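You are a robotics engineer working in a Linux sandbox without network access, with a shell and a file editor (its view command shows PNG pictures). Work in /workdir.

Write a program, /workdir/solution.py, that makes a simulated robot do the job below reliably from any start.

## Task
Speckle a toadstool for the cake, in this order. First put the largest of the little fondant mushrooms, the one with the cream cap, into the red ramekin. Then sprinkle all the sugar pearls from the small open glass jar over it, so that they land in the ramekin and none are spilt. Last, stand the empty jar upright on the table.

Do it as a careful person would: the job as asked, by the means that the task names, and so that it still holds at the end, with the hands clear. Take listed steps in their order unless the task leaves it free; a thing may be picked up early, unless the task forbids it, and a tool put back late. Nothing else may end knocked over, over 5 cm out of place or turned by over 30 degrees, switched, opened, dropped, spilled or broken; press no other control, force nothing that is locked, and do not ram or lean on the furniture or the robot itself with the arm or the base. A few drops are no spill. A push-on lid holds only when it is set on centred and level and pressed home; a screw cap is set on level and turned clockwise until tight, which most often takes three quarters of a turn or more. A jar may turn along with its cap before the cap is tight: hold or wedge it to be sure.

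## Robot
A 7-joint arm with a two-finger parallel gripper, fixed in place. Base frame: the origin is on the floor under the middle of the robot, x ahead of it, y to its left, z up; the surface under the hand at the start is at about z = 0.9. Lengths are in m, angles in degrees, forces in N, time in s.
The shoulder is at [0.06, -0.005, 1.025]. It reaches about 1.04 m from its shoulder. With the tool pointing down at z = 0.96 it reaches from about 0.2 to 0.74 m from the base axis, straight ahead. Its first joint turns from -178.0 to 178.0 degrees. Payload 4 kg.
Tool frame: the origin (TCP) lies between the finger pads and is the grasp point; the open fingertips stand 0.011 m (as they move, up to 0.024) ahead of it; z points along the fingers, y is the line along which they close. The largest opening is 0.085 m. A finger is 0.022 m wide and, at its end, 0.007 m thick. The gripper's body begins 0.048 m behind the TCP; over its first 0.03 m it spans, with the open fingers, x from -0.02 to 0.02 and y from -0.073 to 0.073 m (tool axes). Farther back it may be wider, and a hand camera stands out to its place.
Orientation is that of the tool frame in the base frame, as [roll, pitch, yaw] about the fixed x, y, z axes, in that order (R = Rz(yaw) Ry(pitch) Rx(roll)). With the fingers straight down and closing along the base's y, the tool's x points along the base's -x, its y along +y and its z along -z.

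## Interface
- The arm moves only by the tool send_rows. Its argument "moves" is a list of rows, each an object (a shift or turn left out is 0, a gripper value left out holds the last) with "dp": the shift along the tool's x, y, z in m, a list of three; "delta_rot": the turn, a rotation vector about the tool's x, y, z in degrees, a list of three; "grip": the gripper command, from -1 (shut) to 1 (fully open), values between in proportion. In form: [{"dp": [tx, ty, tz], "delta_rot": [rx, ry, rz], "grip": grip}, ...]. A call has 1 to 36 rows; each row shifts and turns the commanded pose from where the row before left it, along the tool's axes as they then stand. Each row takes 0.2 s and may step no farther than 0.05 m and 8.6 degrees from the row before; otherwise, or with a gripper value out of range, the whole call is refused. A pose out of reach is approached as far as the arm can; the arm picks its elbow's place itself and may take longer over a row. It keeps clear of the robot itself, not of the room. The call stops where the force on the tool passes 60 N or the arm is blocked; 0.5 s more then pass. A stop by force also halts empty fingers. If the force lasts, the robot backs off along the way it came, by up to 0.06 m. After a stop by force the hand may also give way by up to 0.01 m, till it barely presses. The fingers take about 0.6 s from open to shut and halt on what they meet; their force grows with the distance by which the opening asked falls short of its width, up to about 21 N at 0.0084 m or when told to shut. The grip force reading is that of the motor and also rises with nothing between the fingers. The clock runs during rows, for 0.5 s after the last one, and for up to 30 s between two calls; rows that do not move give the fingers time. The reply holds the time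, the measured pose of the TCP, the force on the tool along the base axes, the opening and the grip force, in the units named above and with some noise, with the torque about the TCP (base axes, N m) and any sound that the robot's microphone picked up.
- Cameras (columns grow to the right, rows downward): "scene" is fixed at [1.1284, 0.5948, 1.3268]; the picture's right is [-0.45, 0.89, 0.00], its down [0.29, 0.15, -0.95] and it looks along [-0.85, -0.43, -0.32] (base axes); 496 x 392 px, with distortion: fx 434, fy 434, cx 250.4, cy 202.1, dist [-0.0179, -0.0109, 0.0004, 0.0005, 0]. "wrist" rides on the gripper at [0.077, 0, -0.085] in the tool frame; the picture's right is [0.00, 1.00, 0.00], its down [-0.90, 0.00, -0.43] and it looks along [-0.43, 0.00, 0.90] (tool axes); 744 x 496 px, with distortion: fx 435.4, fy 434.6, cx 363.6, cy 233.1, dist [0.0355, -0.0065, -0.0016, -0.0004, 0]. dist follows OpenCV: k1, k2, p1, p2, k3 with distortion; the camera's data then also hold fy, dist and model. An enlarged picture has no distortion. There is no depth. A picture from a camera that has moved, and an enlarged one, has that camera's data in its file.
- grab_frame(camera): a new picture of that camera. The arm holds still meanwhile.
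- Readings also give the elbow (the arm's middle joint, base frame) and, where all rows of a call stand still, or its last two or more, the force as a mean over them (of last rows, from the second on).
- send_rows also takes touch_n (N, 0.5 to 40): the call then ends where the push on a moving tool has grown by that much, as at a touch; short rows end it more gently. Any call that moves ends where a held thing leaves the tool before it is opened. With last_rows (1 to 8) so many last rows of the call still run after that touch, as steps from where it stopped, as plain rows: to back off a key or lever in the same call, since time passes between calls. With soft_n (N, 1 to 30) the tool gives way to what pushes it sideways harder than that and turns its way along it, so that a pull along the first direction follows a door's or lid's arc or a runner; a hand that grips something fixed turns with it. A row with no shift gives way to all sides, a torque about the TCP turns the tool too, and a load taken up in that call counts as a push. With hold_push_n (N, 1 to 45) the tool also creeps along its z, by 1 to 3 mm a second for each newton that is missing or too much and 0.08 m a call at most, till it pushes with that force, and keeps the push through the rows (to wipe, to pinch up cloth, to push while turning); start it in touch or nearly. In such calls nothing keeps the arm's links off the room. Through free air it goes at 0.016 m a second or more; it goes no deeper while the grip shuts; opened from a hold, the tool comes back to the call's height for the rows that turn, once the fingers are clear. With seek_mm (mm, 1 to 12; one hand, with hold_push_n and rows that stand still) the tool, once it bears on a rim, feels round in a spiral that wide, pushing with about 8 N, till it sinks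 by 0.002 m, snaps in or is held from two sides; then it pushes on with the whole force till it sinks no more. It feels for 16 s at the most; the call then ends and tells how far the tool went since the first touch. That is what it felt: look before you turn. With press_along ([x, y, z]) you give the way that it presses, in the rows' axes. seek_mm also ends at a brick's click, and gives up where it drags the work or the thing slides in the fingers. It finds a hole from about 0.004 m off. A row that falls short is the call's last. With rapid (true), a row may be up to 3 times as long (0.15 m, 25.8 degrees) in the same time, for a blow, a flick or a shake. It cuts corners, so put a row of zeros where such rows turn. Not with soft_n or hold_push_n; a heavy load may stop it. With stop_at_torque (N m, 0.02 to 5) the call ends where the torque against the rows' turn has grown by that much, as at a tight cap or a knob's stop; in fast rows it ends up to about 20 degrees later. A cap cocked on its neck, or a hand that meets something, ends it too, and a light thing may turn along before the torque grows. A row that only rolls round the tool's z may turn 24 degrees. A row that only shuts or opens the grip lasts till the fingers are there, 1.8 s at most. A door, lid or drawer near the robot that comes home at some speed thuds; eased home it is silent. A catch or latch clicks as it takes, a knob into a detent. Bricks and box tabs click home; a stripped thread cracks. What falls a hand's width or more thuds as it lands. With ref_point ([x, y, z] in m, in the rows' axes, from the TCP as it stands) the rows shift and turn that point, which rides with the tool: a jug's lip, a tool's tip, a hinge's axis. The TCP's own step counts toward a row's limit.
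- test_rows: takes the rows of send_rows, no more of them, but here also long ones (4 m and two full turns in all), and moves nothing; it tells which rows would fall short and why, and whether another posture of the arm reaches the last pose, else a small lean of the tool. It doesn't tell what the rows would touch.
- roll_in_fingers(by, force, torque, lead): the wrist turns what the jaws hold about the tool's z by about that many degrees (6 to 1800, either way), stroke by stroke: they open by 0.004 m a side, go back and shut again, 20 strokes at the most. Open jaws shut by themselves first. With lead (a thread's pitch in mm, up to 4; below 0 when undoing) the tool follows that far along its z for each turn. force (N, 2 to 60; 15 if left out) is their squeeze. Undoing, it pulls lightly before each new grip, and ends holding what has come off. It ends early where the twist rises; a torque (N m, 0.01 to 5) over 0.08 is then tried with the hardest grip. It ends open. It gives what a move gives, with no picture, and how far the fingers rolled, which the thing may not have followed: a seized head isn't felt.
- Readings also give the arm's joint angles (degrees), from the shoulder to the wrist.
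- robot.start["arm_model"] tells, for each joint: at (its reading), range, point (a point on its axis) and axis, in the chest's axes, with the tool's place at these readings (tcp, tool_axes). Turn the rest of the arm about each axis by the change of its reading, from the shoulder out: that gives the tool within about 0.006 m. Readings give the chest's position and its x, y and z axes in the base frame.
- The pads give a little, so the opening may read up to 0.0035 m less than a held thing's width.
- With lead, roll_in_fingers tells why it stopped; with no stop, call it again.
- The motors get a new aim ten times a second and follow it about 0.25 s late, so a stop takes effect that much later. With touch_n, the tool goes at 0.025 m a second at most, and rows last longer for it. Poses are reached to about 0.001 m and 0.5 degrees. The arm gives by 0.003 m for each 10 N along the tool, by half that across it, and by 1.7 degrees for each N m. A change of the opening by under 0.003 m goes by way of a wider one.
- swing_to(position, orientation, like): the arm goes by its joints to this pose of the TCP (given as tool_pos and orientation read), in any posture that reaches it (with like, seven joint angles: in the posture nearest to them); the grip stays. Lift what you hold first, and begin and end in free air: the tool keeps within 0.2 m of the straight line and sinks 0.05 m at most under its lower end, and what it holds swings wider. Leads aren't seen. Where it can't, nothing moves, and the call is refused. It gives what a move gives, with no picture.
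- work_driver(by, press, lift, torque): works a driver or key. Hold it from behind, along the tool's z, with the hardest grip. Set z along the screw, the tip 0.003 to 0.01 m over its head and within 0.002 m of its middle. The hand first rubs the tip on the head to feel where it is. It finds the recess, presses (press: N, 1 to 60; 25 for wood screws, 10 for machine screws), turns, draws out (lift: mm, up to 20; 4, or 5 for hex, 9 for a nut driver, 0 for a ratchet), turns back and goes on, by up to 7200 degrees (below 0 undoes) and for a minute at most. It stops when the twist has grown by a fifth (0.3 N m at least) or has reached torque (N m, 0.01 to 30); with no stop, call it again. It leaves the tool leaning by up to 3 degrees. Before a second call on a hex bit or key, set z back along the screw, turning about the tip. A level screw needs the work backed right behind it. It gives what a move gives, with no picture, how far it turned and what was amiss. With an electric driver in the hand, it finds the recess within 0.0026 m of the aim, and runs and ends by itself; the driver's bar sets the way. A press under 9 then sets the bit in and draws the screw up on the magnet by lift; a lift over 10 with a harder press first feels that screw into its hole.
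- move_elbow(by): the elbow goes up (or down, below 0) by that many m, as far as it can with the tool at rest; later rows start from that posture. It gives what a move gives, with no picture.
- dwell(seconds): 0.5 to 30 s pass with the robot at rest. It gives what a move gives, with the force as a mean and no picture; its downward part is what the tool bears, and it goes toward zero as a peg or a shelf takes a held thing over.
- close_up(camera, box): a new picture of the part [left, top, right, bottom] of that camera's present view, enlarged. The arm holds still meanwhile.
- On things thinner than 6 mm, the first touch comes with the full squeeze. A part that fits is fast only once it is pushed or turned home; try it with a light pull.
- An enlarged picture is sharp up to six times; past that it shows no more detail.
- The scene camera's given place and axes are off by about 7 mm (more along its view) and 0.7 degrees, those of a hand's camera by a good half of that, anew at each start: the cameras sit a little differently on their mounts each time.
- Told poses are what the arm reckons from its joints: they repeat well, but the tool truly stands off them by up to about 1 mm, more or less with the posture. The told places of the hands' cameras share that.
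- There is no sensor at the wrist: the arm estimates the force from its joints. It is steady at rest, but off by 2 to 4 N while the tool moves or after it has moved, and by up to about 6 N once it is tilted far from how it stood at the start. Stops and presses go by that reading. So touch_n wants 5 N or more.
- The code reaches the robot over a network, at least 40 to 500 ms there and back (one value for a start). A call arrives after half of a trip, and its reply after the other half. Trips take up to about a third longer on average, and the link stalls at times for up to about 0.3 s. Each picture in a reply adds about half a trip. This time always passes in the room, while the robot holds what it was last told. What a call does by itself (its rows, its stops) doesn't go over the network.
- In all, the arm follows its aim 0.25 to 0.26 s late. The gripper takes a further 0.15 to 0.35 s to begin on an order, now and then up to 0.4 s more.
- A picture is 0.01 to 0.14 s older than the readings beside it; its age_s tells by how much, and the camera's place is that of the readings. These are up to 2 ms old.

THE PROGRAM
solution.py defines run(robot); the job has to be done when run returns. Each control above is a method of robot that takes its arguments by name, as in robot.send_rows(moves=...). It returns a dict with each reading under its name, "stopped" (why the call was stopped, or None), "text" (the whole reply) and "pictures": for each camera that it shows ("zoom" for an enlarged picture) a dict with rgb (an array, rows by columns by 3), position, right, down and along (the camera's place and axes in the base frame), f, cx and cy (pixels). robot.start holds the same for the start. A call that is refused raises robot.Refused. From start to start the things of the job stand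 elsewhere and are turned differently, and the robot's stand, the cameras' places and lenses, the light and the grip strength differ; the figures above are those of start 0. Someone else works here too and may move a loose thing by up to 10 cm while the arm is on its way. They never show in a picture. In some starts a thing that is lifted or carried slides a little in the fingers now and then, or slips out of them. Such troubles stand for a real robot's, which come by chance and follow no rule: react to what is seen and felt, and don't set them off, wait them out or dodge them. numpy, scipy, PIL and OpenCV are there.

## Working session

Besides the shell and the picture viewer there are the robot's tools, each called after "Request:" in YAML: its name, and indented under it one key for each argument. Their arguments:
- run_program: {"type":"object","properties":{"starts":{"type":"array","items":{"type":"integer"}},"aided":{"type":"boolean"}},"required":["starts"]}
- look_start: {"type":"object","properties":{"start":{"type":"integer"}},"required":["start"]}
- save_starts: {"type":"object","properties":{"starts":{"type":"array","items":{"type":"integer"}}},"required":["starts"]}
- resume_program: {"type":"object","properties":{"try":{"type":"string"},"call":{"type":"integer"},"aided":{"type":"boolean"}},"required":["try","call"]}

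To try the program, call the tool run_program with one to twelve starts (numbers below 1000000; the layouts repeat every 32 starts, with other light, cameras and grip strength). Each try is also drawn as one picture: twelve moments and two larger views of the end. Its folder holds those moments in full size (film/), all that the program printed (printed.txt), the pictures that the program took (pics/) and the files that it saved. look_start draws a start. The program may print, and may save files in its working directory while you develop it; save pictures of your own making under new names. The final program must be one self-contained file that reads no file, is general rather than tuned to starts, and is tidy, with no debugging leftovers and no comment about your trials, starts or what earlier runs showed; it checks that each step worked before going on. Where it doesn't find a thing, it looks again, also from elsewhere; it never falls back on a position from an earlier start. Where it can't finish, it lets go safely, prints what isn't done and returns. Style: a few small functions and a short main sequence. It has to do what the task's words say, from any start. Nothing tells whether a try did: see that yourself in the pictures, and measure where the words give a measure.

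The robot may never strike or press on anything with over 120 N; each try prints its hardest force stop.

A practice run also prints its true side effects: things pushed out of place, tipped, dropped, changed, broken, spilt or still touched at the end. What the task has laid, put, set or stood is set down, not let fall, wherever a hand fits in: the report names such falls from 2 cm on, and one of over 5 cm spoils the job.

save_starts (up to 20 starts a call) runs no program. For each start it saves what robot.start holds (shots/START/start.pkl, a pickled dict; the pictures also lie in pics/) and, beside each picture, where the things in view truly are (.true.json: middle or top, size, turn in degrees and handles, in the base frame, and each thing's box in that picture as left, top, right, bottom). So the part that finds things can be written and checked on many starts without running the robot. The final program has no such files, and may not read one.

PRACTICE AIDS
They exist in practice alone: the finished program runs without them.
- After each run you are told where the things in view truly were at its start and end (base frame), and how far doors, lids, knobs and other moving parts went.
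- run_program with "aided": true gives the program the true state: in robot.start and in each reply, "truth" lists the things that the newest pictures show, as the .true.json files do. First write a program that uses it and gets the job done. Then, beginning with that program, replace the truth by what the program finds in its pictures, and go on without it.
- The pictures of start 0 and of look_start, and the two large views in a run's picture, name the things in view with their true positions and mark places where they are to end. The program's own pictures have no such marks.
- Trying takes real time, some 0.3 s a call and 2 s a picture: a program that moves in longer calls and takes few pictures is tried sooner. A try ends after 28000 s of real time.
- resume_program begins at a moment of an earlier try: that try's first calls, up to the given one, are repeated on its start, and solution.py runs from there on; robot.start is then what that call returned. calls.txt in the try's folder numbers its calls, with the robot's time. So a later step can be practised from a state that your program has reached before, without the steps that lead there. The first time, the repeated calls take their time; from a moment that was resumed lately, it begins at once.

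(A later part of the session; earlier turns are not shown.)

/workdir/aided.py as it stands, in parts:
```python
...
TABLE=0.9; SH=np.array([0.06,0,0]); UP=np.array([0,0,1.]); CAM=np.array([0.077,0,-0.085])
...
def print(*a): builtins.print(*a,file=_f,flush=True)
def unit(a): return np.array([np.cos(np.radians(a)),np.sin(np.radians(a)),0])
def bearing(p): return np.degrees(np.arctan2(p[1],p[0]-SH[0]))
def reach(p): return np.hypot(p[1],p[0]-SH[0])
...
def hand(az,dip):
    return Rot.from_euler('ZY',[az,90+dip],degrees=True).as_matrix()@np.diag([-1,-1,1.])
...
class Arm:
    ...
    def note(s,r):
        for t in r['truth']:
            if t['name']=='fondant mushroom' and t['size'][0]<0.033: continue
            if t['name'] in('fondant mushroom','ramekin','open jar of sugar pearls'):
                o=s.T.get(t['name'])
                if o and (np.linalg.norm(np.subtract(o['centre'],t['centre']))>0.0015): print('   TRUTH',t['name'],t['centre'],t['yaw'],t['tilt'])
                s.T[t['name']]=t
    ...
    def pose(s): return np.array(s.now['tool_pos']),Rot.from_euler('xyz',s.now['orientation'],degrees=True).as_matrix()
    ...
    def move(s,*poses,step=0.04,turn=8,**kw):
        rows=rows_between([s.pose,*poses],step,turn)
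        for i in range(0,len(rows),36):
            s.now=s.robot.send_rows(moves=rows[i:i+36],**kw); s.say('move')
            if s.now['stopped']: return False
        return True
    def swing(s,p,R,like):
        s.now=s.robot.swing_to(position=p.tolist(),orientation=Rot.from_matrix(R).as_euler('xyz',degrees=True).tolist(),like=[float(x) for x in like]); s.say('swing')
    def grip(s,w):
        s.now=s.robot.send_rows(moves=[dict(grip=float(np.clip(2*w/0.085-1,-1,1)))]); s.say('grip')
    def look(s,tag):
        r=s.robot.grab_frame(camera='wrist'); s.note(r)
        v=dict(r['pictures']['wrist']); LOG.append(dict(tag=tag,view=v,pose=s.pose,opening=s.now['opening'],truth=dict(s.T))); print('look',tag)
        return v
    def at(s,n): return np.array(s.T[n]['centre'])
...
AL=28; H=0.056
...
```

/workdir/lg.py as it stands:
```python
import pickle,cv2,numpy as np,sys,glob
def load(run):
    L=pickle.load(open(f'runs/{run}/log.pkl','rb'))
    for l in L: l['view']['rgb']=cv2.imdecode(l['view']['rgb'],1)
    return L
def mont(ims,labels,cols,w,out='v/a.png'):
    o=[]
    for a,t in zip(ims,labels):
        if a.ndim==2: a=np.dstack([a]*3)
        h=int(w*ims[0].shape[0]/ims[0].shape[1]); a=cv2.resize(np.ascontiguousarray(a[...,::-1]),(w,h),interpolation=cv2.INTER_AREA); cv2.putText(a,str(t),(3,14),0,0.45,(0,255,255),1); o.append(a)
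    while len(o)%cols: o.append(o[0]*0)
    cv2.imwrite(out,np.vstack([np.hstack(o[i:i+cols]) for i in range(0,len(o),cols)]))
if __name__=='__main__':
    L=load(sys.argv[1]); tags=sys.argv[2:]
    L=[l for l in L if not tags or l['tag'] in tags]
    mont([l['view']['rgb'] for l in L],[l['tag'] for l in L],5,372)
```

```bash
cd /workdir; for s in 4 14 22 31; do echo == $s; sed -n '/look jgrip/,$p' runs/008_start$s/trace.txt | cut -c1-175 | sed 's/open jar of sugar pearls/jar/; s/; the commanded.*//' | grep -vE "^(look|swing)" | head -n $([ $s = 22 ] && echo 34 || echo 9); done; for s in 1 5 10 17 21 25 28 30; do echo $s $(grep -B1 -E "look (jgrip|mgrip)" runs/008_start$s/trace.txt | grep -o "op [0-9.]* [0-9.]*") $(grep -B1 -E "look (jheld|jpoured|jempty)" runs/008_start$s/trace.txt | grep -o "\[.*"); done; grep -B1 "look jgrip" runs/008_start{4,14,22,31}/trace.txt | grep -o "start.*trace\|op [0-9.]* [0-9.]*"
```

```text
== 4
move 61.1 [0.276, 0.073, 1.0164] [-61, 39, -54, 112, -18, 84, 131] el 1.356 op 0.0 14.6 [0.7, 1.3, 0.1] stopped in row 6: the held thing left the tool
   TRUTH jar [0.275, 0.076, 0.942] -59.0 0
grip 63.0 [0.276, 0.073, 1.0163] [-61, 39, -54, 112, -18, 84, 131] el 1.356 op 0.0848 0.1 [0.6, 1.3, -0.3]  
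move 64.5 [0.2993, 0.0352, 1.0898] [-64, 35, -56, 99, -20, 100, 127] el 1.3719 op 0.0848 0.1 [1.5, 3.9, -0.8]  
move 69.0 [0.2997, 0.0352, 1.1499] [-90, -42, -27, 108, -38, 102, 66] el 1.3361 op 0.0848 0.1 [0.0, -1.3, 0.7]  
== 14
move 58.7 [0.4032, -0.1974, 1.0155] [-96, 46, -52, 96, -24, 75, 117] el 1.3179 op 0.0581 22.6 [-3.9, 0.2, -1.5]  
   TRUTH jar [0.403, -0.197, 1.001] 35.0 0
move 61.4 [0.5264, -0.0364, 1.0164] [-68, 49, -55, 92, -26, 65, 109] el 1.304 op 0.0 18.6 [-2.6, -0.8, 0.8] stopped in row 10: the held thing left the tool
   TRUTH jar [0.54, -0.119, 0.929] 66.0 88
grip 63.2 [0.526, -0.038, 1.0162] [-69, 49, -55, 92, -26, 65, 109] el 1.3039 op 0.0851 0.0 [-2.4, -0.3, 0.7]  
move 64.4 [0.5127, -0.0801, 1.09] [-72, 45, -56, 83, -26, 78, 104] el 1.3281 op 0.0851 0.0 [-2.3, 0.3, -0.9]  
move 67.9 [0.5133, -0.0807, 1.1496] [-36, 7, -29, 84, 4, 69, -4] el 1.4432 op 0.0851 0.1 [-0.7, -0.1, -0.9]  
move 75.9 [0.5122, -0.1829, 0.9937] [-75, 54, -47, 80, -24, 77, 113] el 1.273 op 0.0851 0.0 [-3.1, 0.0, 0.7]  
move 77.9 [0.5396, -0.1194, 0.9551] [-71, 56, -48, 88, -26, 65, 115] el 1.2639 op 0.0851 0.1 [-2.7, -1.3, 0.1]  
== 22
move 67.7 [0.2707, 0.0892, 1.0164] [-58, 41, -58, 111, -16, 83, 129] el 1.3479 op 0.0576 33.8 [0.0, -1.0, -2.2]  
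   TRUTH jar [0.269, 0.09, 1.002] -53.0 0
move 72.9 [0.731, 0.3725, 1.016] [-4, 64, -41, 45, -27, 61, 86] el 1.212 op 0.0576 33.4 [1.0, -0.6, -4.0]  
move 77.0 [0.705, 0.3932, 1.0005] [23, 49, -18, 47, 12, 60, 94] el 1.3041 op 0.0576 33.6 [-0.1, 1.1, -2.6]  
   TRUTH jar [0.714, 0.386, 0.993] -88.0 65
move 79.9 [0.6987, 0.3981, 0.9913] [41, 43, 0, 66, 33, 42, 77] el 1.332 op 0.0576 34.0 [0.8, 0.7, -2.6]  
move 87.6 [0.684, 0.4111, 1.0024] [71, 52, 33, 77, 63, 39, 43] el 1.2798 op 0.0576 33.6 [1.2, 0.6, -2.7]  
move 88.4 [0.6833, 0.4114, 1.0042] [71, 53, 33, 77, 63, 40, 43] el 1.277 op 0.0576 33.2 [0.7, -0.2, -3.0]  
   TRUTH jar [0.692, 0.405, 1.011] -176.0 126
move 95.9 [0.7298, 0.3749, 1.0154] [-4, 64, -41, 45, -27, 62, 86] el 1.2101 op 0.0576 33.4 [-0.3, -0.2, -3.4]  
move 100.2 [0.2688, 0.0904, 1.0154] [-57, 40, -56, 112, -17, 83, 130] el 1.352 op 0.0576 34.1 [1.1, -0.4, -1.5]  
   TRUTH jar [0.267, 0.091, 1.001] -54.0 3
move 101.7 [0.2699, 0.0887, 0.9679] [-55, 46, -53, 114, -13, 76, 132] el 1.323 op 0.0576 33.6 [0.4, -1.3, -0.9]  
move 103.4 [0.2702, 0.0889, 0.9576] [-54, 47, -52, 115, -12, 75, 132] el 1.316 op 0.0576 33.4 [0.6, -1.7, 1.0] stopped in row 6: the force on the tool changed by as much as wa
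   TRUTH jar [0.268, 0.09, 0.944] -54.0 3
grip 104.8 [0.2702, 0.0889, 0.9576] [-54, 47, -52, 115, -12, 75, 132] el 1.316 op 0.085 0.1 [0.7, -1.7, 0.6]  
move 106.2 [0.3113, 0.0313, 0.9957] [-57, 47, -52, 102, -11, 90, 131] el 1.3182 op 0.085 0.0 [-0.2, -0.6, -2.3]  
   TRUTH jar [0.267, 0.092, 0.942] -54.0 0
move 107.6 [0.3117, 0.0317, 1.1498] [-61, 34, -59, 88, -22, 110, 122] el 1.3769 op 0.085 0.1 [0.8, -0.6, -1.0]  
== 31
move 66.8 [0.3249, -0.0059, 1.0164] [-72, 36, -45, 108, -23, 85, 134] el 1.3661 op 0.0 23.7 [0.5, -4.5, -0.1] stopped in row 7: the held thing left the tool
   TRUTH jar [0.32, -0.005, 0.942] 44.0 0
grip 69.0 [0.3249, -0.0059, 1.0164] [-72, 37, -45, 108, -23, 85, 134] el 1.365 op 0.0853 0.1 [0.7, -4.9, 0.0]  
move 70.4 [0.3311, -0.0495, 1.0901] [-75, 33, -46, 96, -24, 100, 129] el 1.3812 op 0.0853 0.0 [0.6, -5.8, 1.1]  
move 75.1 [0.3317, -0.0496, 1.1498] [-113, -41, -34, 105, -41, 101, 63] el 1.34 op 0.0853 0.0 [-0.8, -0.1, -0.1]  
move 82.0 [0.3295, -0.0748, 0.9935] [-80, 50, -55, 99, -11, 88, 126] el 1.3021 op 0.0853 0.0 [2.1, -3.4, 0.0]  
move 84.3 [0.32, -0.0051, 0.9559] [-78, 50, -55, 112, -12, 73, 127] el 1.2979 op 0.0853 0.0 [1.4, -6.3, -0.2]  
grip 86.2 [0.3202, -0.005, 0.9563] [-78, 50, -55, 112, -12, 73, 127] el 1.3009 op 0.0583 30.1 [0.2, -6.2, 0.8]  
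   TRUTH jar [0.321, -0.004, 0.943] 44.0 0
1 op 0.0092 4.6 op 0.0583 34.8 [0.361, -0.002, 1.002] 23.0 0 [0.703, 0.246, 1.013] 43.0 126 [0.36, -0.002, 1.002] 22.0 0
5 op 0.0085 15.2 op 0.0588 26.4 [0.32, -0.068, 1.002] 93.0 0 [0.631, 0.302, 1.008] -16.0 119 [0.319, -0.067, 0.999] 85.0 3
10 op 0.0092 2.9 op 0.0589 25.5 [0.513, 0.092, 1.003] 134.0 0 [0.546, 0.32, 1.011] -91.0 124 [0.512, 0.091, 1.003] 140.0 2
17 op 0.0091 4.9 op 0.0589 29.8 [0.33, -0.013, 1.003] -68.0 1 [0.592, 0.26, 1.011] 125.0 126 [0.33, -0.011, 1.003] -68.0 0
21 op 0.0092 5.0 op 0.0588 28.8 [0.313, 0.034, 1.002] 117.0 0 [0.547, 0.468, 1.011] -12.0 126 [0.312, 0.034, 1.003] 118.0 1
25 op 0.0092 4.2 op 0.0592 22.8 [0.56, 0.145, 1.002] 55.0 1 [0.555, 0.325, 1.014] 26.0 126 [0.56, 0.146, 1.003] 55.0 0
28 op 0.0092 3.0 op 0.0576 28.9 [0.703, 0.438, 1.002] -91.0 0 [0.708, -0.118, 1.012] 132.0 126 [0.704, 0.438, 1.0] -91.0 1
30 op 0.0091 3.5 op 0.0577 22.1 [0.38, 0.033, 1.003] 127.0 0 [0.62, 0.318, 1.012] -62.0 125 [0.381, 0.031, 1.002] 127.0 0
start4/trace
op 0.0585 19.5
start4/trace
start14/trace
op 0.0581 23.0
start14/trace
start14/trace
op 0.0851 22.5
start14/trace
start22/trace
op 0.0576 34.2
start22/trace
start31/trace
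op 0.0589 29.8
start31/trace
start31/trace
start31/trace
start31/trace
start31/trace
```

```bash
cd /workdir; cat > t1.py <<'E'
from lg import *
ims=[];lab=[]
for s in (4,14,31,5):
    L=load(f'008_start{s}')
    n=0
    for l in L:
        if l['tag'] in('jgrip','jheld','jlost','jpre') and n<4: ims.append(l['view']['rgb'][170:,170:570]); lab.append(f"{s} {l['tag']}"); n+=1
    while n<4: ims.append(ims[-1]*0); lab.append(''); n+=1
mont(ims,lab,4,360)
E
python3 t1.py; grep -B4 -A3 "look mgrip" runs/008_start5/trace.txt | cut -c1-150; grep -A12 "look jlost2" runs/008_start31/trace.txt | tail -3 | cut -c1-170;  sed -n '/look jheld/,$p' runs/008_start31/trace.txt | head -4 | cut -c1-170; grep -h -i -o "'[^']*\(sound\|heard\|thud\)[^']*'" runs/008*/trace.txt | sort | uniq -c
```

```text
grip 28.9 [0.4978, -0.0487, 0.9968] [15, 22, 31, 92, -11, 70, 48] el 1.4151 op 0.026 0.1 [-0.3, -0.5, 0.4]  
move 30.4 [0.497, -0.0487, 0.9413] [15, 25, 31, 98, -14, 61, 50] el 1.4042 op 0.026 0.1 [-0.5, -0.8, -1.1]  
move 31.9 [0.4971, -0.0497, 0.926] [14, 26, 30, 99, -15, 59, 52] el 1.3999 op 0.026 0.1 [-0.1, 0.3, -0.1]  
grip 34.3 [0.4971, -0.0497, 0.9258] [14, 26, 30, 99, -15, 59, 52] el 1.3999 op 0.0085 15.2 [0.6, 0.2, -0.3]  
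look mgrip
move 36.9 [0.4962, -0.0496, 1.0259] [15, 20, 31, 88, -11, 75, 47] el 1.419 op 0.0085 14.5 [-0.6, 0.7, -2.4]  
   TRUTH fondant mushroom [0.506, -0.044, 1.014] -148.0 8
look mheld
look jlost
--
look jlost2
look jheld
move 92.1 [0.5212, 0.122, 1.0157] [-50, 50, -56, 93, -25, 62, 107] el 1.2989 op 0.0 23.7 [1.1, -5.9, 0.4] stopped in row 12: the held thing left the tool; the commanded p
   TRUTH open jar of sugar pearls [0.521, 0.062, 0.929] 97.0 88
look jlost
```

View /workdir/v/a.png

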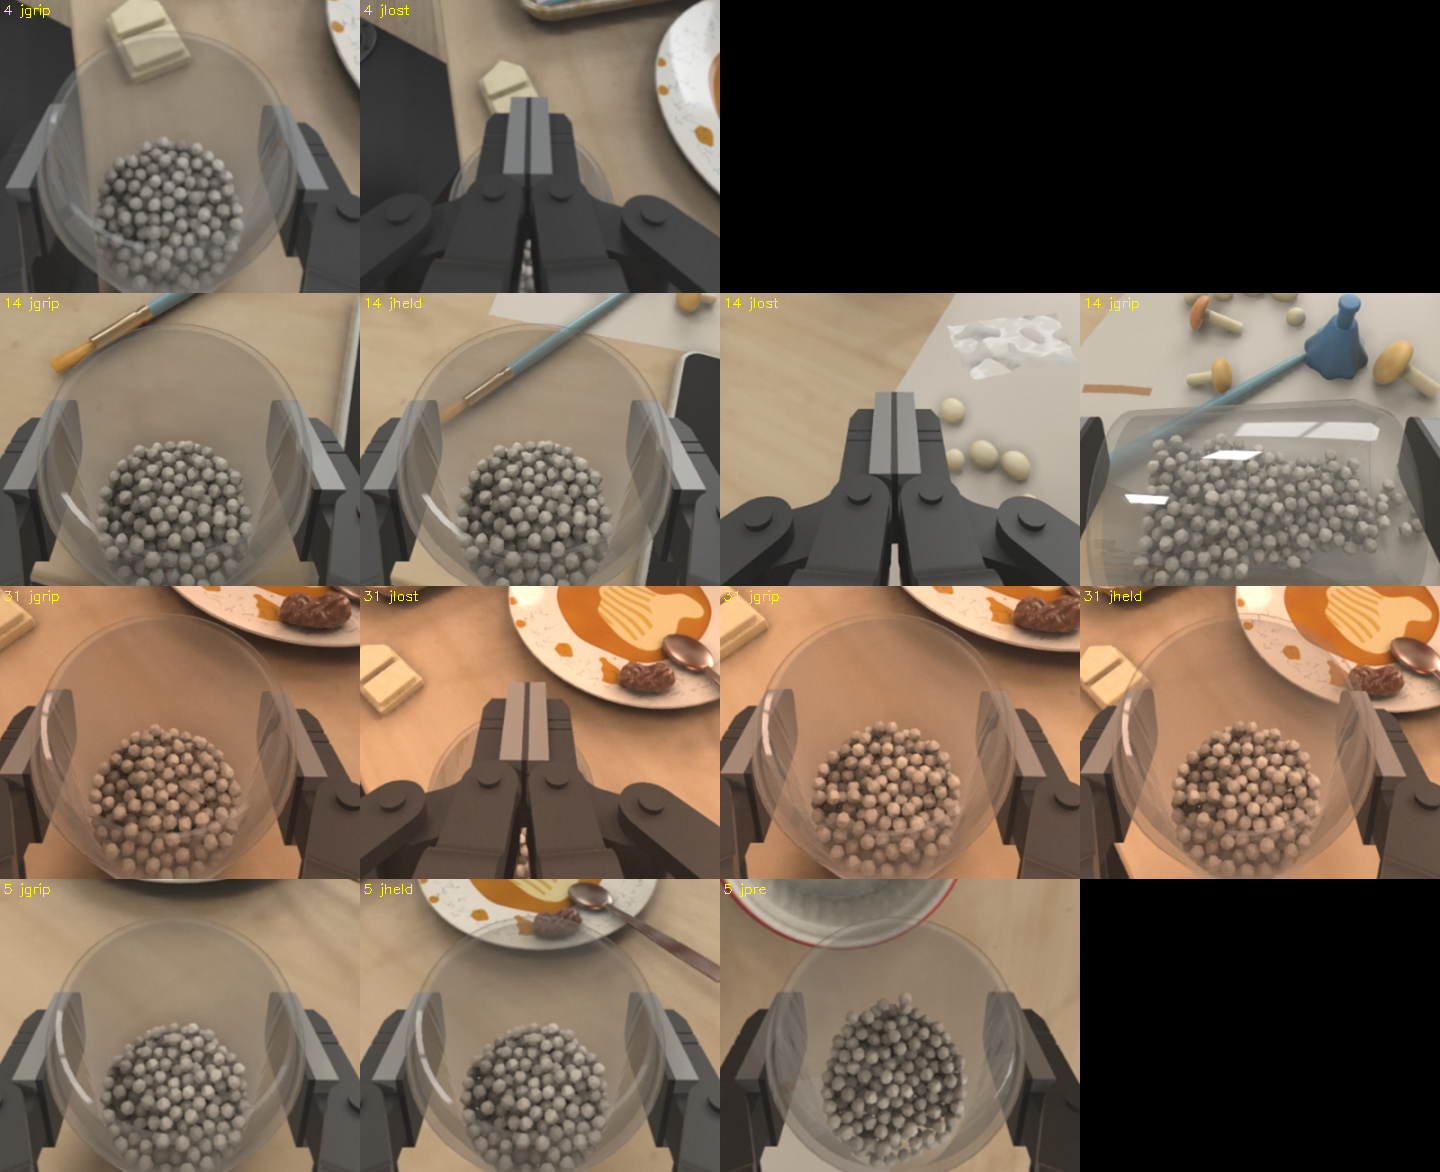

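```bash
cd /workdir; sed '/^def run/,$d' aided.py > solution.py; cat >> solution.py <<'E'
def run(robot):
    a=Arm(robot); a.say=lambda w:None
    j=a.at(J); s=1
    h=bearing(j)+s*np.interp(reach(j),[0.2,0.5,0.8],[105,80,45]); R=hand(h,AL); g=np.r_[j[:2],TABLE+H]
    hi=g-0.14*R[:,2]+0.08*UP
    a.swing(hi,R,[bearing(hi-0.3*R[:,2])-15*s,45,-25*s,100,-30*s,80,140*s]); a.move((g-0.08*R[:,2],R)); a.look('x')
    def rel():
        a.note(a.now); p,Q=a.pose; d=a.at(J)-p; t=a.T[J]
        return f"[{d@unit(h)*1000:.0f} {d@unit(h+90)*1000:.0f} {d[2]*1000:.0f} y{t['yaw']:.0f} t{t['tilt']} o{a.now['opening']*1000:.1f} f{a.now['grip_force']:.0f}]"
    import builtins
    for n,(d,hh) in enumerate([(0,.056),(0,.056),(0,.056),(0.007,.056),(0.007,.056),(0.007,.056),(0,.044),(0,.044),(0,.044),(0,.056),(0,.056),(0,.056)]):
        if a.T[J]['tilt']>20: break
        g=np.r_[a.at(J)[:2],TABLE+hh]+d*unit(h)
        a.move((g-0.02*R[:,2],R),(g,R),step=0.015); a.grip(0); o=[rel()]
        for q,st in ((g+0.035*UP,0.01),(g+0.035*UP-0.1*unit(h),0.025),(g+0.035*UP,0.025)):
            ok=a.move((q,R),step=st); o.append(rel())
            if not ok: o.append('LOST '+a.now['stopped'][:18]); break
        if ok: a.move((g+0.01*UP,R),step=0.012); a.move((g-0.004*UP,R),step=0.003,touch_n=6)
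        else: a.move((a.pose[0]+0.05*UP,R))
        a.grip(0.085); a.note(a.now)
        if not ok: a.move((a.pose[0]-0.06*unit(h),R),(np.r_[a.at(J)[:2],TABLE+hh]-0.07*R[:,2],R))
        builtins.print(n,d,hh,*o)
E
```

```text
(no output)
```

Request:
run_program:
  starts: [31,4,17]
  aided: true

```text
start 31: the program ran to its end; ended at 64 s after 34 calls; force stops 0; side effects: sugar pearls tipped; something was spilt; picture: runs/009_start31/film.png
truly, at the start (base frame, m): fondant mushroom middle [0.542, -0.009, 0.913], turned -150.0 degrees; ramekin middle [0.713, 0.334, 0.923], turned 151.0 degrees; open jar of sugar pearls middle [0.325, -0.006, 0.942], turned 55.0 degrees; work table top [0.544, 0.361, 0.9], turned 135.0 degrees; ganache lump middle [0.382, 0.089, 0.921], turned -173.0 degrees; chocolatey teaspoon middle [0.431, 0.079, 0.924], turned 119.0 degrees; paint plate middle [0.376, 0.159, 0.91], turned 135.0 degrees; white chocolate chunk middle [0.216, 0.073, 0.906], turned 147.0 degrees; unpainted meringue drop middle [0.26, 0.228, 0.91], turned 131.0 degrees; wide paintbrush middle [0.249, 0.247, 0.909], turned 63.0 degrees; unpainted meringue drop middle [0.276, 0.269, 0.909], turned 146.0 degrees; unpainted meringue drop middle [0.225, 0.268, 0.912], turned 143.0 degrees; fine paintbrush middle [0.526, -0.057, 0.904], turned -170.0 degrees; meringue stem middle [0.173, 0.24, 0.909], turned 141.0 degrees; white chocolate button middle [0.591, 0.035, 0.904], turned 135.0 degrees; fondant mushroom middle [0.595, 0.012, 0.908], turned -39.0 degrees
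truly, at the end (base frame, m): fondant mushroom middle [0.542, -0.009, 0.913], turned -150.0 degrees; ramekin middle [0.713, 0.334, 0.923], turned 151.0 degrees; open jar of sugar pearls middle [0.341, -0.072, 0.929], turned 10.0 degrees; work table top [0.544, 0.361, 0.9], turned 135.0 degrees; fine paintbrush middle [0.526, -0.057, 0.904], turned -170.0 degrees; phone middle [0.546, -0.189, 0.905], turned 128.0 degrees; ganache lump middle [0.382, 0.089, 0.921], turned -173.0 degrees; chocolatey teaspoon middle [0.431, 0.079, 0.924], turned 119.0 degrees; white chocolate chunk middle [0.216, 0.073, 0.906], turned 147.0 degrees; fondant mushroom middle [0.58, -0.021, 0.907], turned 155.0 degrees; fondant mushroom middle [0.628, -0.081, 0.91], turned -21.0 degrees; fondant mushroom middle [0.595, 0.012, 0.908], turned -39.0 degrees; icing lump middle [0.624, -0.205, 0.906], turned 74.0 degrees; paint plate middle [0.376, 0.159, 0.91], turned 135.0 degrees; white chocolate button middle [0.591, 0.035, 0.904], turned 135.0 degrees; blue plunger middle [0.642, -0.028, 0.931], slid to -0.0 (shut 0.0, open 0.005)
truly, parts that move: phone side button slides from 0 (shut) to 1 (open) mm: -0 at the start, -0 to -0 on the way, -0 at the end; blue plunger slides from 0 (shut) to 5 (open) mm: -0 at the start, -0 to -0 on the way, -0 at the end
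0 0 0.056 [1 -1 -13 y54 t0 o58.9 f30] [2 -1 -14 y54 t0 o58.9 f30] [2 -0 -13 y54 t0 o58.9 f30] [2 -0 -13 y54 t0 o58.9 f29]
1 0 0.056 [0 -1 -13 y54 t0 o58.9 f30] [1 -0 -13 y54 t0 o58.9 f30] [0 -0 -14 y54 t1 o58.9 f30] [1 -0 -13 y54 t0 o58.9 f30]
2 0 0.056 [-1 -0 -13 y53 t0 o58.3 f30] [-1 -1 -14 y53 t0 o58.3 f30] [-1 -0 -14 y51 t0 o58.3 f28] [-1 -0 -13 y51 t1 o58.3 f28]
3 0.007 0.056 [-7 -0 -13 y50 t0 o58.3 f29] [-7 -1 -50 y47 t0 o53.2 f26] [16 -4 -61 y10 t88 o0.0 f3] LOST stopped in row 5:

start 4: the program ran to its end; ended at 164 s after 99 calls; force stops 0; side effects: none; picture: runs/009_start4/film.png
truly, at the start (base frame, m): fondant mushroom middle [0.542, 0.062, 0.913], turned -150.0 degrees; ramekin middle [0.6, 0.369, 0.923], turned 98.0 degrees; open jar of sugar pearls middle [0.276, 0.073, 0.942], turned -54.0 degrees; work table top [0.544, 0.431, 0.9], turned 135.0 degrees; phone side button middle [0.502, -0.103, 0.905], slid to -0.0 (shut 0.0, open 0.001); phone middle [0.546, -0.118, 0.905], turned 128.0 degrees; fine paintbrush middle [0.526, 0.014, 0.904], turned -170.0 degrees; ganache lump middle [0.382, 0.16, 0.921], turned -173.0 degrees; chocolatey teaspoon middle [0.431, 0.15, 0.924], turned 119.0 degrees; icing lump middle [0.624, -0.135, 0.906], turned 74.0 degrees; fondant mushroom middle [0.58, 0.049, 0.907], turned 155.0 degrees; fondant mushroom middle [0.628, -0.01, 0.91], turned -21.0 degrees; white chocolate chunk middle [0.216, 0.144, 0.906], turned 147.0 degrees; icing spatula middle [0.638, -0.181, 0.907], turned 74.0 degrees; blue plunger middle [0.642, 0.042, 0.931], slid to -0.0 (shut 0.0, open 0.005); fondant mushroom middle [0.595, 0.083, 0.908], turned -39.0 degrees
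truly, at the end (base frame, m): fondant mushroom middle [0.542, 0.062, 0.913], turned -150.0 degrees; ramekin middle [0.6, 0.369, 0.923], turned 98.0 degrees; open jar of sugar pearls middle [0.275, 0.085, 0.942], turned -58.0 degrees; work table top [0.544, 0.431, 0.9], turned 135.0 degrees; white chocolate chunk middle [0.216, 0.144, 0.906], turned 147.0 degrees; ganache lump middle [0.382, 0.16, 0.921], turned -173.0 degrees; chocolatey teaspoon middle [0.431, 0.15, 0.924], turned 119.0 degrees; paint plate middle [0.376, 0.23, 0.91], turned 135.0 degrees; unpainted meringue drop middle [0.26, 0.298, 0.91], turned 131.0 degrees; wide paintbrush middle [0.249, 0.318, 0.909], turned 63.0 degrees; meringue stem middle [0.173, 0.311, 0.909], turned 141.0 degrees; unpainted meringue drop middle [0.276, 0.34, 0.909], turned 146.0 degrees; fine paintbrush middle [0.526, 0.014, 0.904], turned -170.0 degrees; unpainted meringue drop middle [0.225, 0.339, 0.912], turned 143.0 degrees; pink painted meringue drop middle [0.182, 0.339, 0.912], turned 131.0 degrees; yellow painted meringue drop middle [0.135, 0.341, 0.915], turned 138.0 degrees
truly, parts that move: phone side button slides from 0 (shut) to 1 (open) mm: -0 at the start, -0 to -0 on the way, -0 at the end; blue plunger slides from 0 (shut) to 5 (open) mm: -0 at the start, -0 to -0 on the way, -0 at the end
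0 0 0.056 [-1 -0 -14 y-55 t0 o58.5 f20] [0 -0 -12 y-55 t0 o58.5 f20] [-0 -0 -13 y-58 t1 o57.5 f19] [0 -0 -13 y-58 t1 o57.5 f19]
1 0 0.056 [0 -0 -13 y-58 t0 o57.5 f20] [-0 -0 -14 y-58 t0 o57.5 f20] [1 -0 -13 y-57 t0 o57.5 f19] [0 0 -13 y-58 t1 o57.5 f20]
2 0 0.056 [0 -0 -13 y-58 t0 o57.5 f20] [0 0 -14 y-58 t0 o57.5 f20] [-1 -0 -17 y-58 t2 o57.5 f20] [-1 0 -17 y-58 t2 o57.5 f20]
3 0.007 0.056 [-6 -0 -13 y-58 t0 o58.0 f20] [-7 -0 -14 y-58 t0 o58.0 f20] [-6 0 -13 y-57 t0 o58.0 f19] [-6 -0 -14 y-58 t0 o58.0 f19]
4 0.007 0.056 [-7 -0 -14 y-58 t0 o57.5 f20] [-5 -0 -35 y-58 t1 o58.0 f20] [-5 -1 -35 y-59 t1 o58.0 f20] [-5 -0 -35 y-58 t1 o58.0 f20]
5 0.007 0.056 [-8 -0 -13 y-58 t0 o57.5 f20] [-8 -0 -13 y-58 t0 o57.5 f20] [-8 0 -13 y-58 t0 o57.5 f20] [-7 -0 -14 y-58 t0 o57.5 f20]
6 0 0.044 [0 -0 -3 y-58 t0 o57.3 f19] [2 0 -28 y-59 t0 o58.0 f20] [2 -0 -27 y-59 t0 o58.0 f20] [2 -0 -30 y-59 t2 o58.0 f19]
7 0 0.044 [0 -0 -2 y-59 t0 o57.3 f20] [-0 0 -2 y-58 t0 o57.3 f19] [9 -0 -35 y-58 t7 o58.5 f20] [6 0 -35 y-59 t1 o58.5 f20]
8 0 0.044 [-0 -0 -2 y-59 t0 o57.3 f20] [-0 -0 -2 y-59 t0 o57.3 f20] [-0 -0 -1 y-59 t0 o57.3 f20] [-0 -0 -1 y-59 t0 o57.3 f19]
9 0 0.056 [0 -0 -13 y-59 t0 o57.5 f20] [2 -0 -33 y-58 t1 o58.0 f20] [2 0 -34 y-59 t2 o58.5 f20] [2 -1 -35 y-58 t2 o58.5 f19]
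10 0 0.056 [-0 0 -14 y-59 t0 o57.5 f20] [-0 0 -13 y-58 t1 o57.5 f20] [-0 0 -14 y-58 t0 o57.5 f20] [0 0 -14 y-58 t1 o57.5 f20]
11 0 0.056 [0 -1 -14 y-58 t0 o57.5 f20] [1 0 -14 y-58 t0 o57.5 f20] [1 0 -13 y-58 t1 o57.5 f20] [1 -0 -14 y-58 t1 o57.5 f19]

start 17: the program ran to its end; ended at 155 s after 99 calls; force stops 0; side effects: none; picture: runs/009_start17/film.png
truly, at the start (base frame, m): fondant mushroom middle [0.506, 0.027, 0.913], turned -150.0 degrees; ramekin middle [0.569, 0.282, 0.923], turned -62.0 degrees; open jar of sugar pearls middle [0.33, -0.013, 0.942], turned -68.0 degrees; work table top [0.509, 0.396, 0.9], turned 135.0 degrees; ganache lump middle [0.347, 0.125, 0.921], turned -173.0 degrees; chocolatey teaspoon middle [0.395, 0.115, 0.924], turned 119.0 degrees; paint plate middle [0.341, 0.194, 0.91], turned 135.0 degrees; fine paintbrush middle [0.49, -0.022, 0.904], turned -170.0 degrees; fondant mushroom middle [0.56, 0.047, 0.908], turned -39.0 degrees; fondant mushroom middle [0.545, 0.014, 0.907], turned 155.0 degrees; white chocolate button middle [0.556, 0.071, 0.904], turned 135.0 degrees; white chocolate chunk middle [0.181, 0.109, 0.906], turned 147.0 degrees; white chocolate button middle [0.571, 0.068, 0.904], turned 135.0 degrees; blue plunger middle [0.607, 0.007, 0.931], slid to -0.0 (shut 0.0, open 0.005); white chocolate button middle [0.581, 0.096, 0.904], turned 135.0 degrees; white chocolate button middle [0.588, 0.066, 0.904], turned 135.0 degrees
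truly, at the end (base frame, m): fondant mushroom middle [0.506, 0.027, 0.913], turned -150.0 degrees; ramekin middle [0.569, 0.282, 0.923], turned -62.0 degrees; open jar of sugar pearls middle [0.332, -0.017, 0.942], turned -65.0 degrees; ganache lump middle [0.347, 0.125, 0.921], turned -173.0 degrees; chocolatey teaspoon middle [0.395, 0.115, 0.924], turned 119.0 degrees; fine paintbrush middle [0.49, -0.022, 0.904], turned -170.0 degrees; white chocolate chunk middle [0.181, 0.109, 0.906], turned 147.0 degrees; paint plate middle [0.341, 0.194, 0.91], turned 135.0 degrees; fondant mushroom middle [0.545, 0.014, 0.907], turned 155.0 degrees; phone middle [0.511, -0.154, 0.905], turned 128.0 degrees; fondant mushroom middle [0.56, 0.047, 0.908], turned -39.0 degrees; white chocolate button middle [0.571, 0.068, 0.904], turned 135.0 degrees; fondant mushroom middle [0.592, -0.045, 0.91], turned -21.0 degrees; white chocolate button middle [0.588, 0.066, 0.904], turned 135.0 degrees; blue plunger middle [0.607, 0.007, 0.931], slid to -0.0 (shut 0.0, open 0.005); white chocolate button middle [0.599, 0.034, 0.904], turned 135.0 degrees
truly, parts that move: blue plunger slides from 0 (shut) to 5 (open) mm: -0 at the start, -0 to -0 on the way, -0 at the end; phone side button slides from 0 (shut) to 1 (open) mm: -0 at the start, -0 to -0 on the way, -0 at the end
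0 0 0.056 [0 -0 -14 y-68 t0 o59.3 f30] [0 0 -14 y-68 t0 o59.3 f30] [-0 -0 -14 y-68 t0 o59.3 f30] [0 -0 -14 y-68 t0 o59.3 f30]
1 0 0.056 [0 -0 -14 y-68 t0 o59.3 f30] [0 -0 -14 y-69 t0 o59.3 f30] [1 1 -14 y-69 t0 o59.3 f30] [0 -0 -13 y-69 t0 o59.3 f29]
2 0 0.056 [1 -1 -13 y-68 t0 o58.9 f30] [0 0 -13 y-68 t0 o58.9 f30] [1 -0 -14 y-68 t1 o58.9 f30] [1 -0 -13 y-68 t0 o58.9 f30]
3 0.007 0.056 [-6 0 -14 y-67 t0 o58.9 f30] [-6 -1 -14 y-67 t1 o58.9 f30] [-7 -1 -13 y-68 t0 o58.9 f30] [-7 -0 -14 y-67 t1 o58.9 f30]
4 0.007 0.056 [-5 -1 -14 y-67 t0 o58.9 f30] [-6 0 -13 y-67 t0 o58.9 f29] [-5 -0 -14 y-67 t0 o58.9 f30] [-6 -0 -14 y-67 t0 o58.9 f29]
5 0.007 0.056 [-7 0 -14 y-67 t0 o58.9 f31] [-6 -0 -14 y-67 t1 o58.9 f30] [-7 0 -14 y-67 t0 o58.9 f30] [-7 0 -13 y-67 t0 o58.9 f29]
6 0 0.044 [-0 0 -1 y-67 t0 o58.5 f29] [-0 -0 -2 y-67 t1 o58.5 f30] [-0 0 -2 y-67 t1 o58.5 f30] [-0 -1 -2 y-67 t1 o58.5 f30]
7 0 0.044 [-1 -1 -2 y-67 t0 o58.5 f30] [-1 0 -2 y-67 t0 o58.5 f30] [-0 0 -2 y-67 t0 o58.5 f30] [-1 0 -2 y-67 t0 o58.5 f30]
8 0 0.044 [-0 -0 -1 y-66 t0 o58.5 f30] [-1 -1 -2 y-66 t0 o58.5 f30] [-0 -0 -2 y-66 t0 o58.5 f30] [-0 0 -1 y-66 t0 o58.5 f30]
9 0 0.056 [0 -1 -13 y-66 t0 o58.9 f30] [-0 -0 -14 y-66 t0 o58.9 f30] [0 -0 -13 y-66 t0 o58.9 f30] [0 -0 -13 y-66 t0 o58.9 f30]
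10 0 0.056 [-0 -0 -14 y-66 t0 o58.9 f30] [-1 -0 -14 y-66 t0 o58.9 f30] [0 0 -14 y-66 t0 o58.9 f30] [-1 -0 -14 y-66 t1 o58.9 f30]
11 0 0.056 [-1 -0 -14 y-66 t0 o58.9 f29] [-1 -0 -14 y-66 t1 o58.9 f30] [-0 -1 -14 y-66 t0 o58.9 f30] [-1 -1 -14 y-66 t0 o58.9 f30]
```

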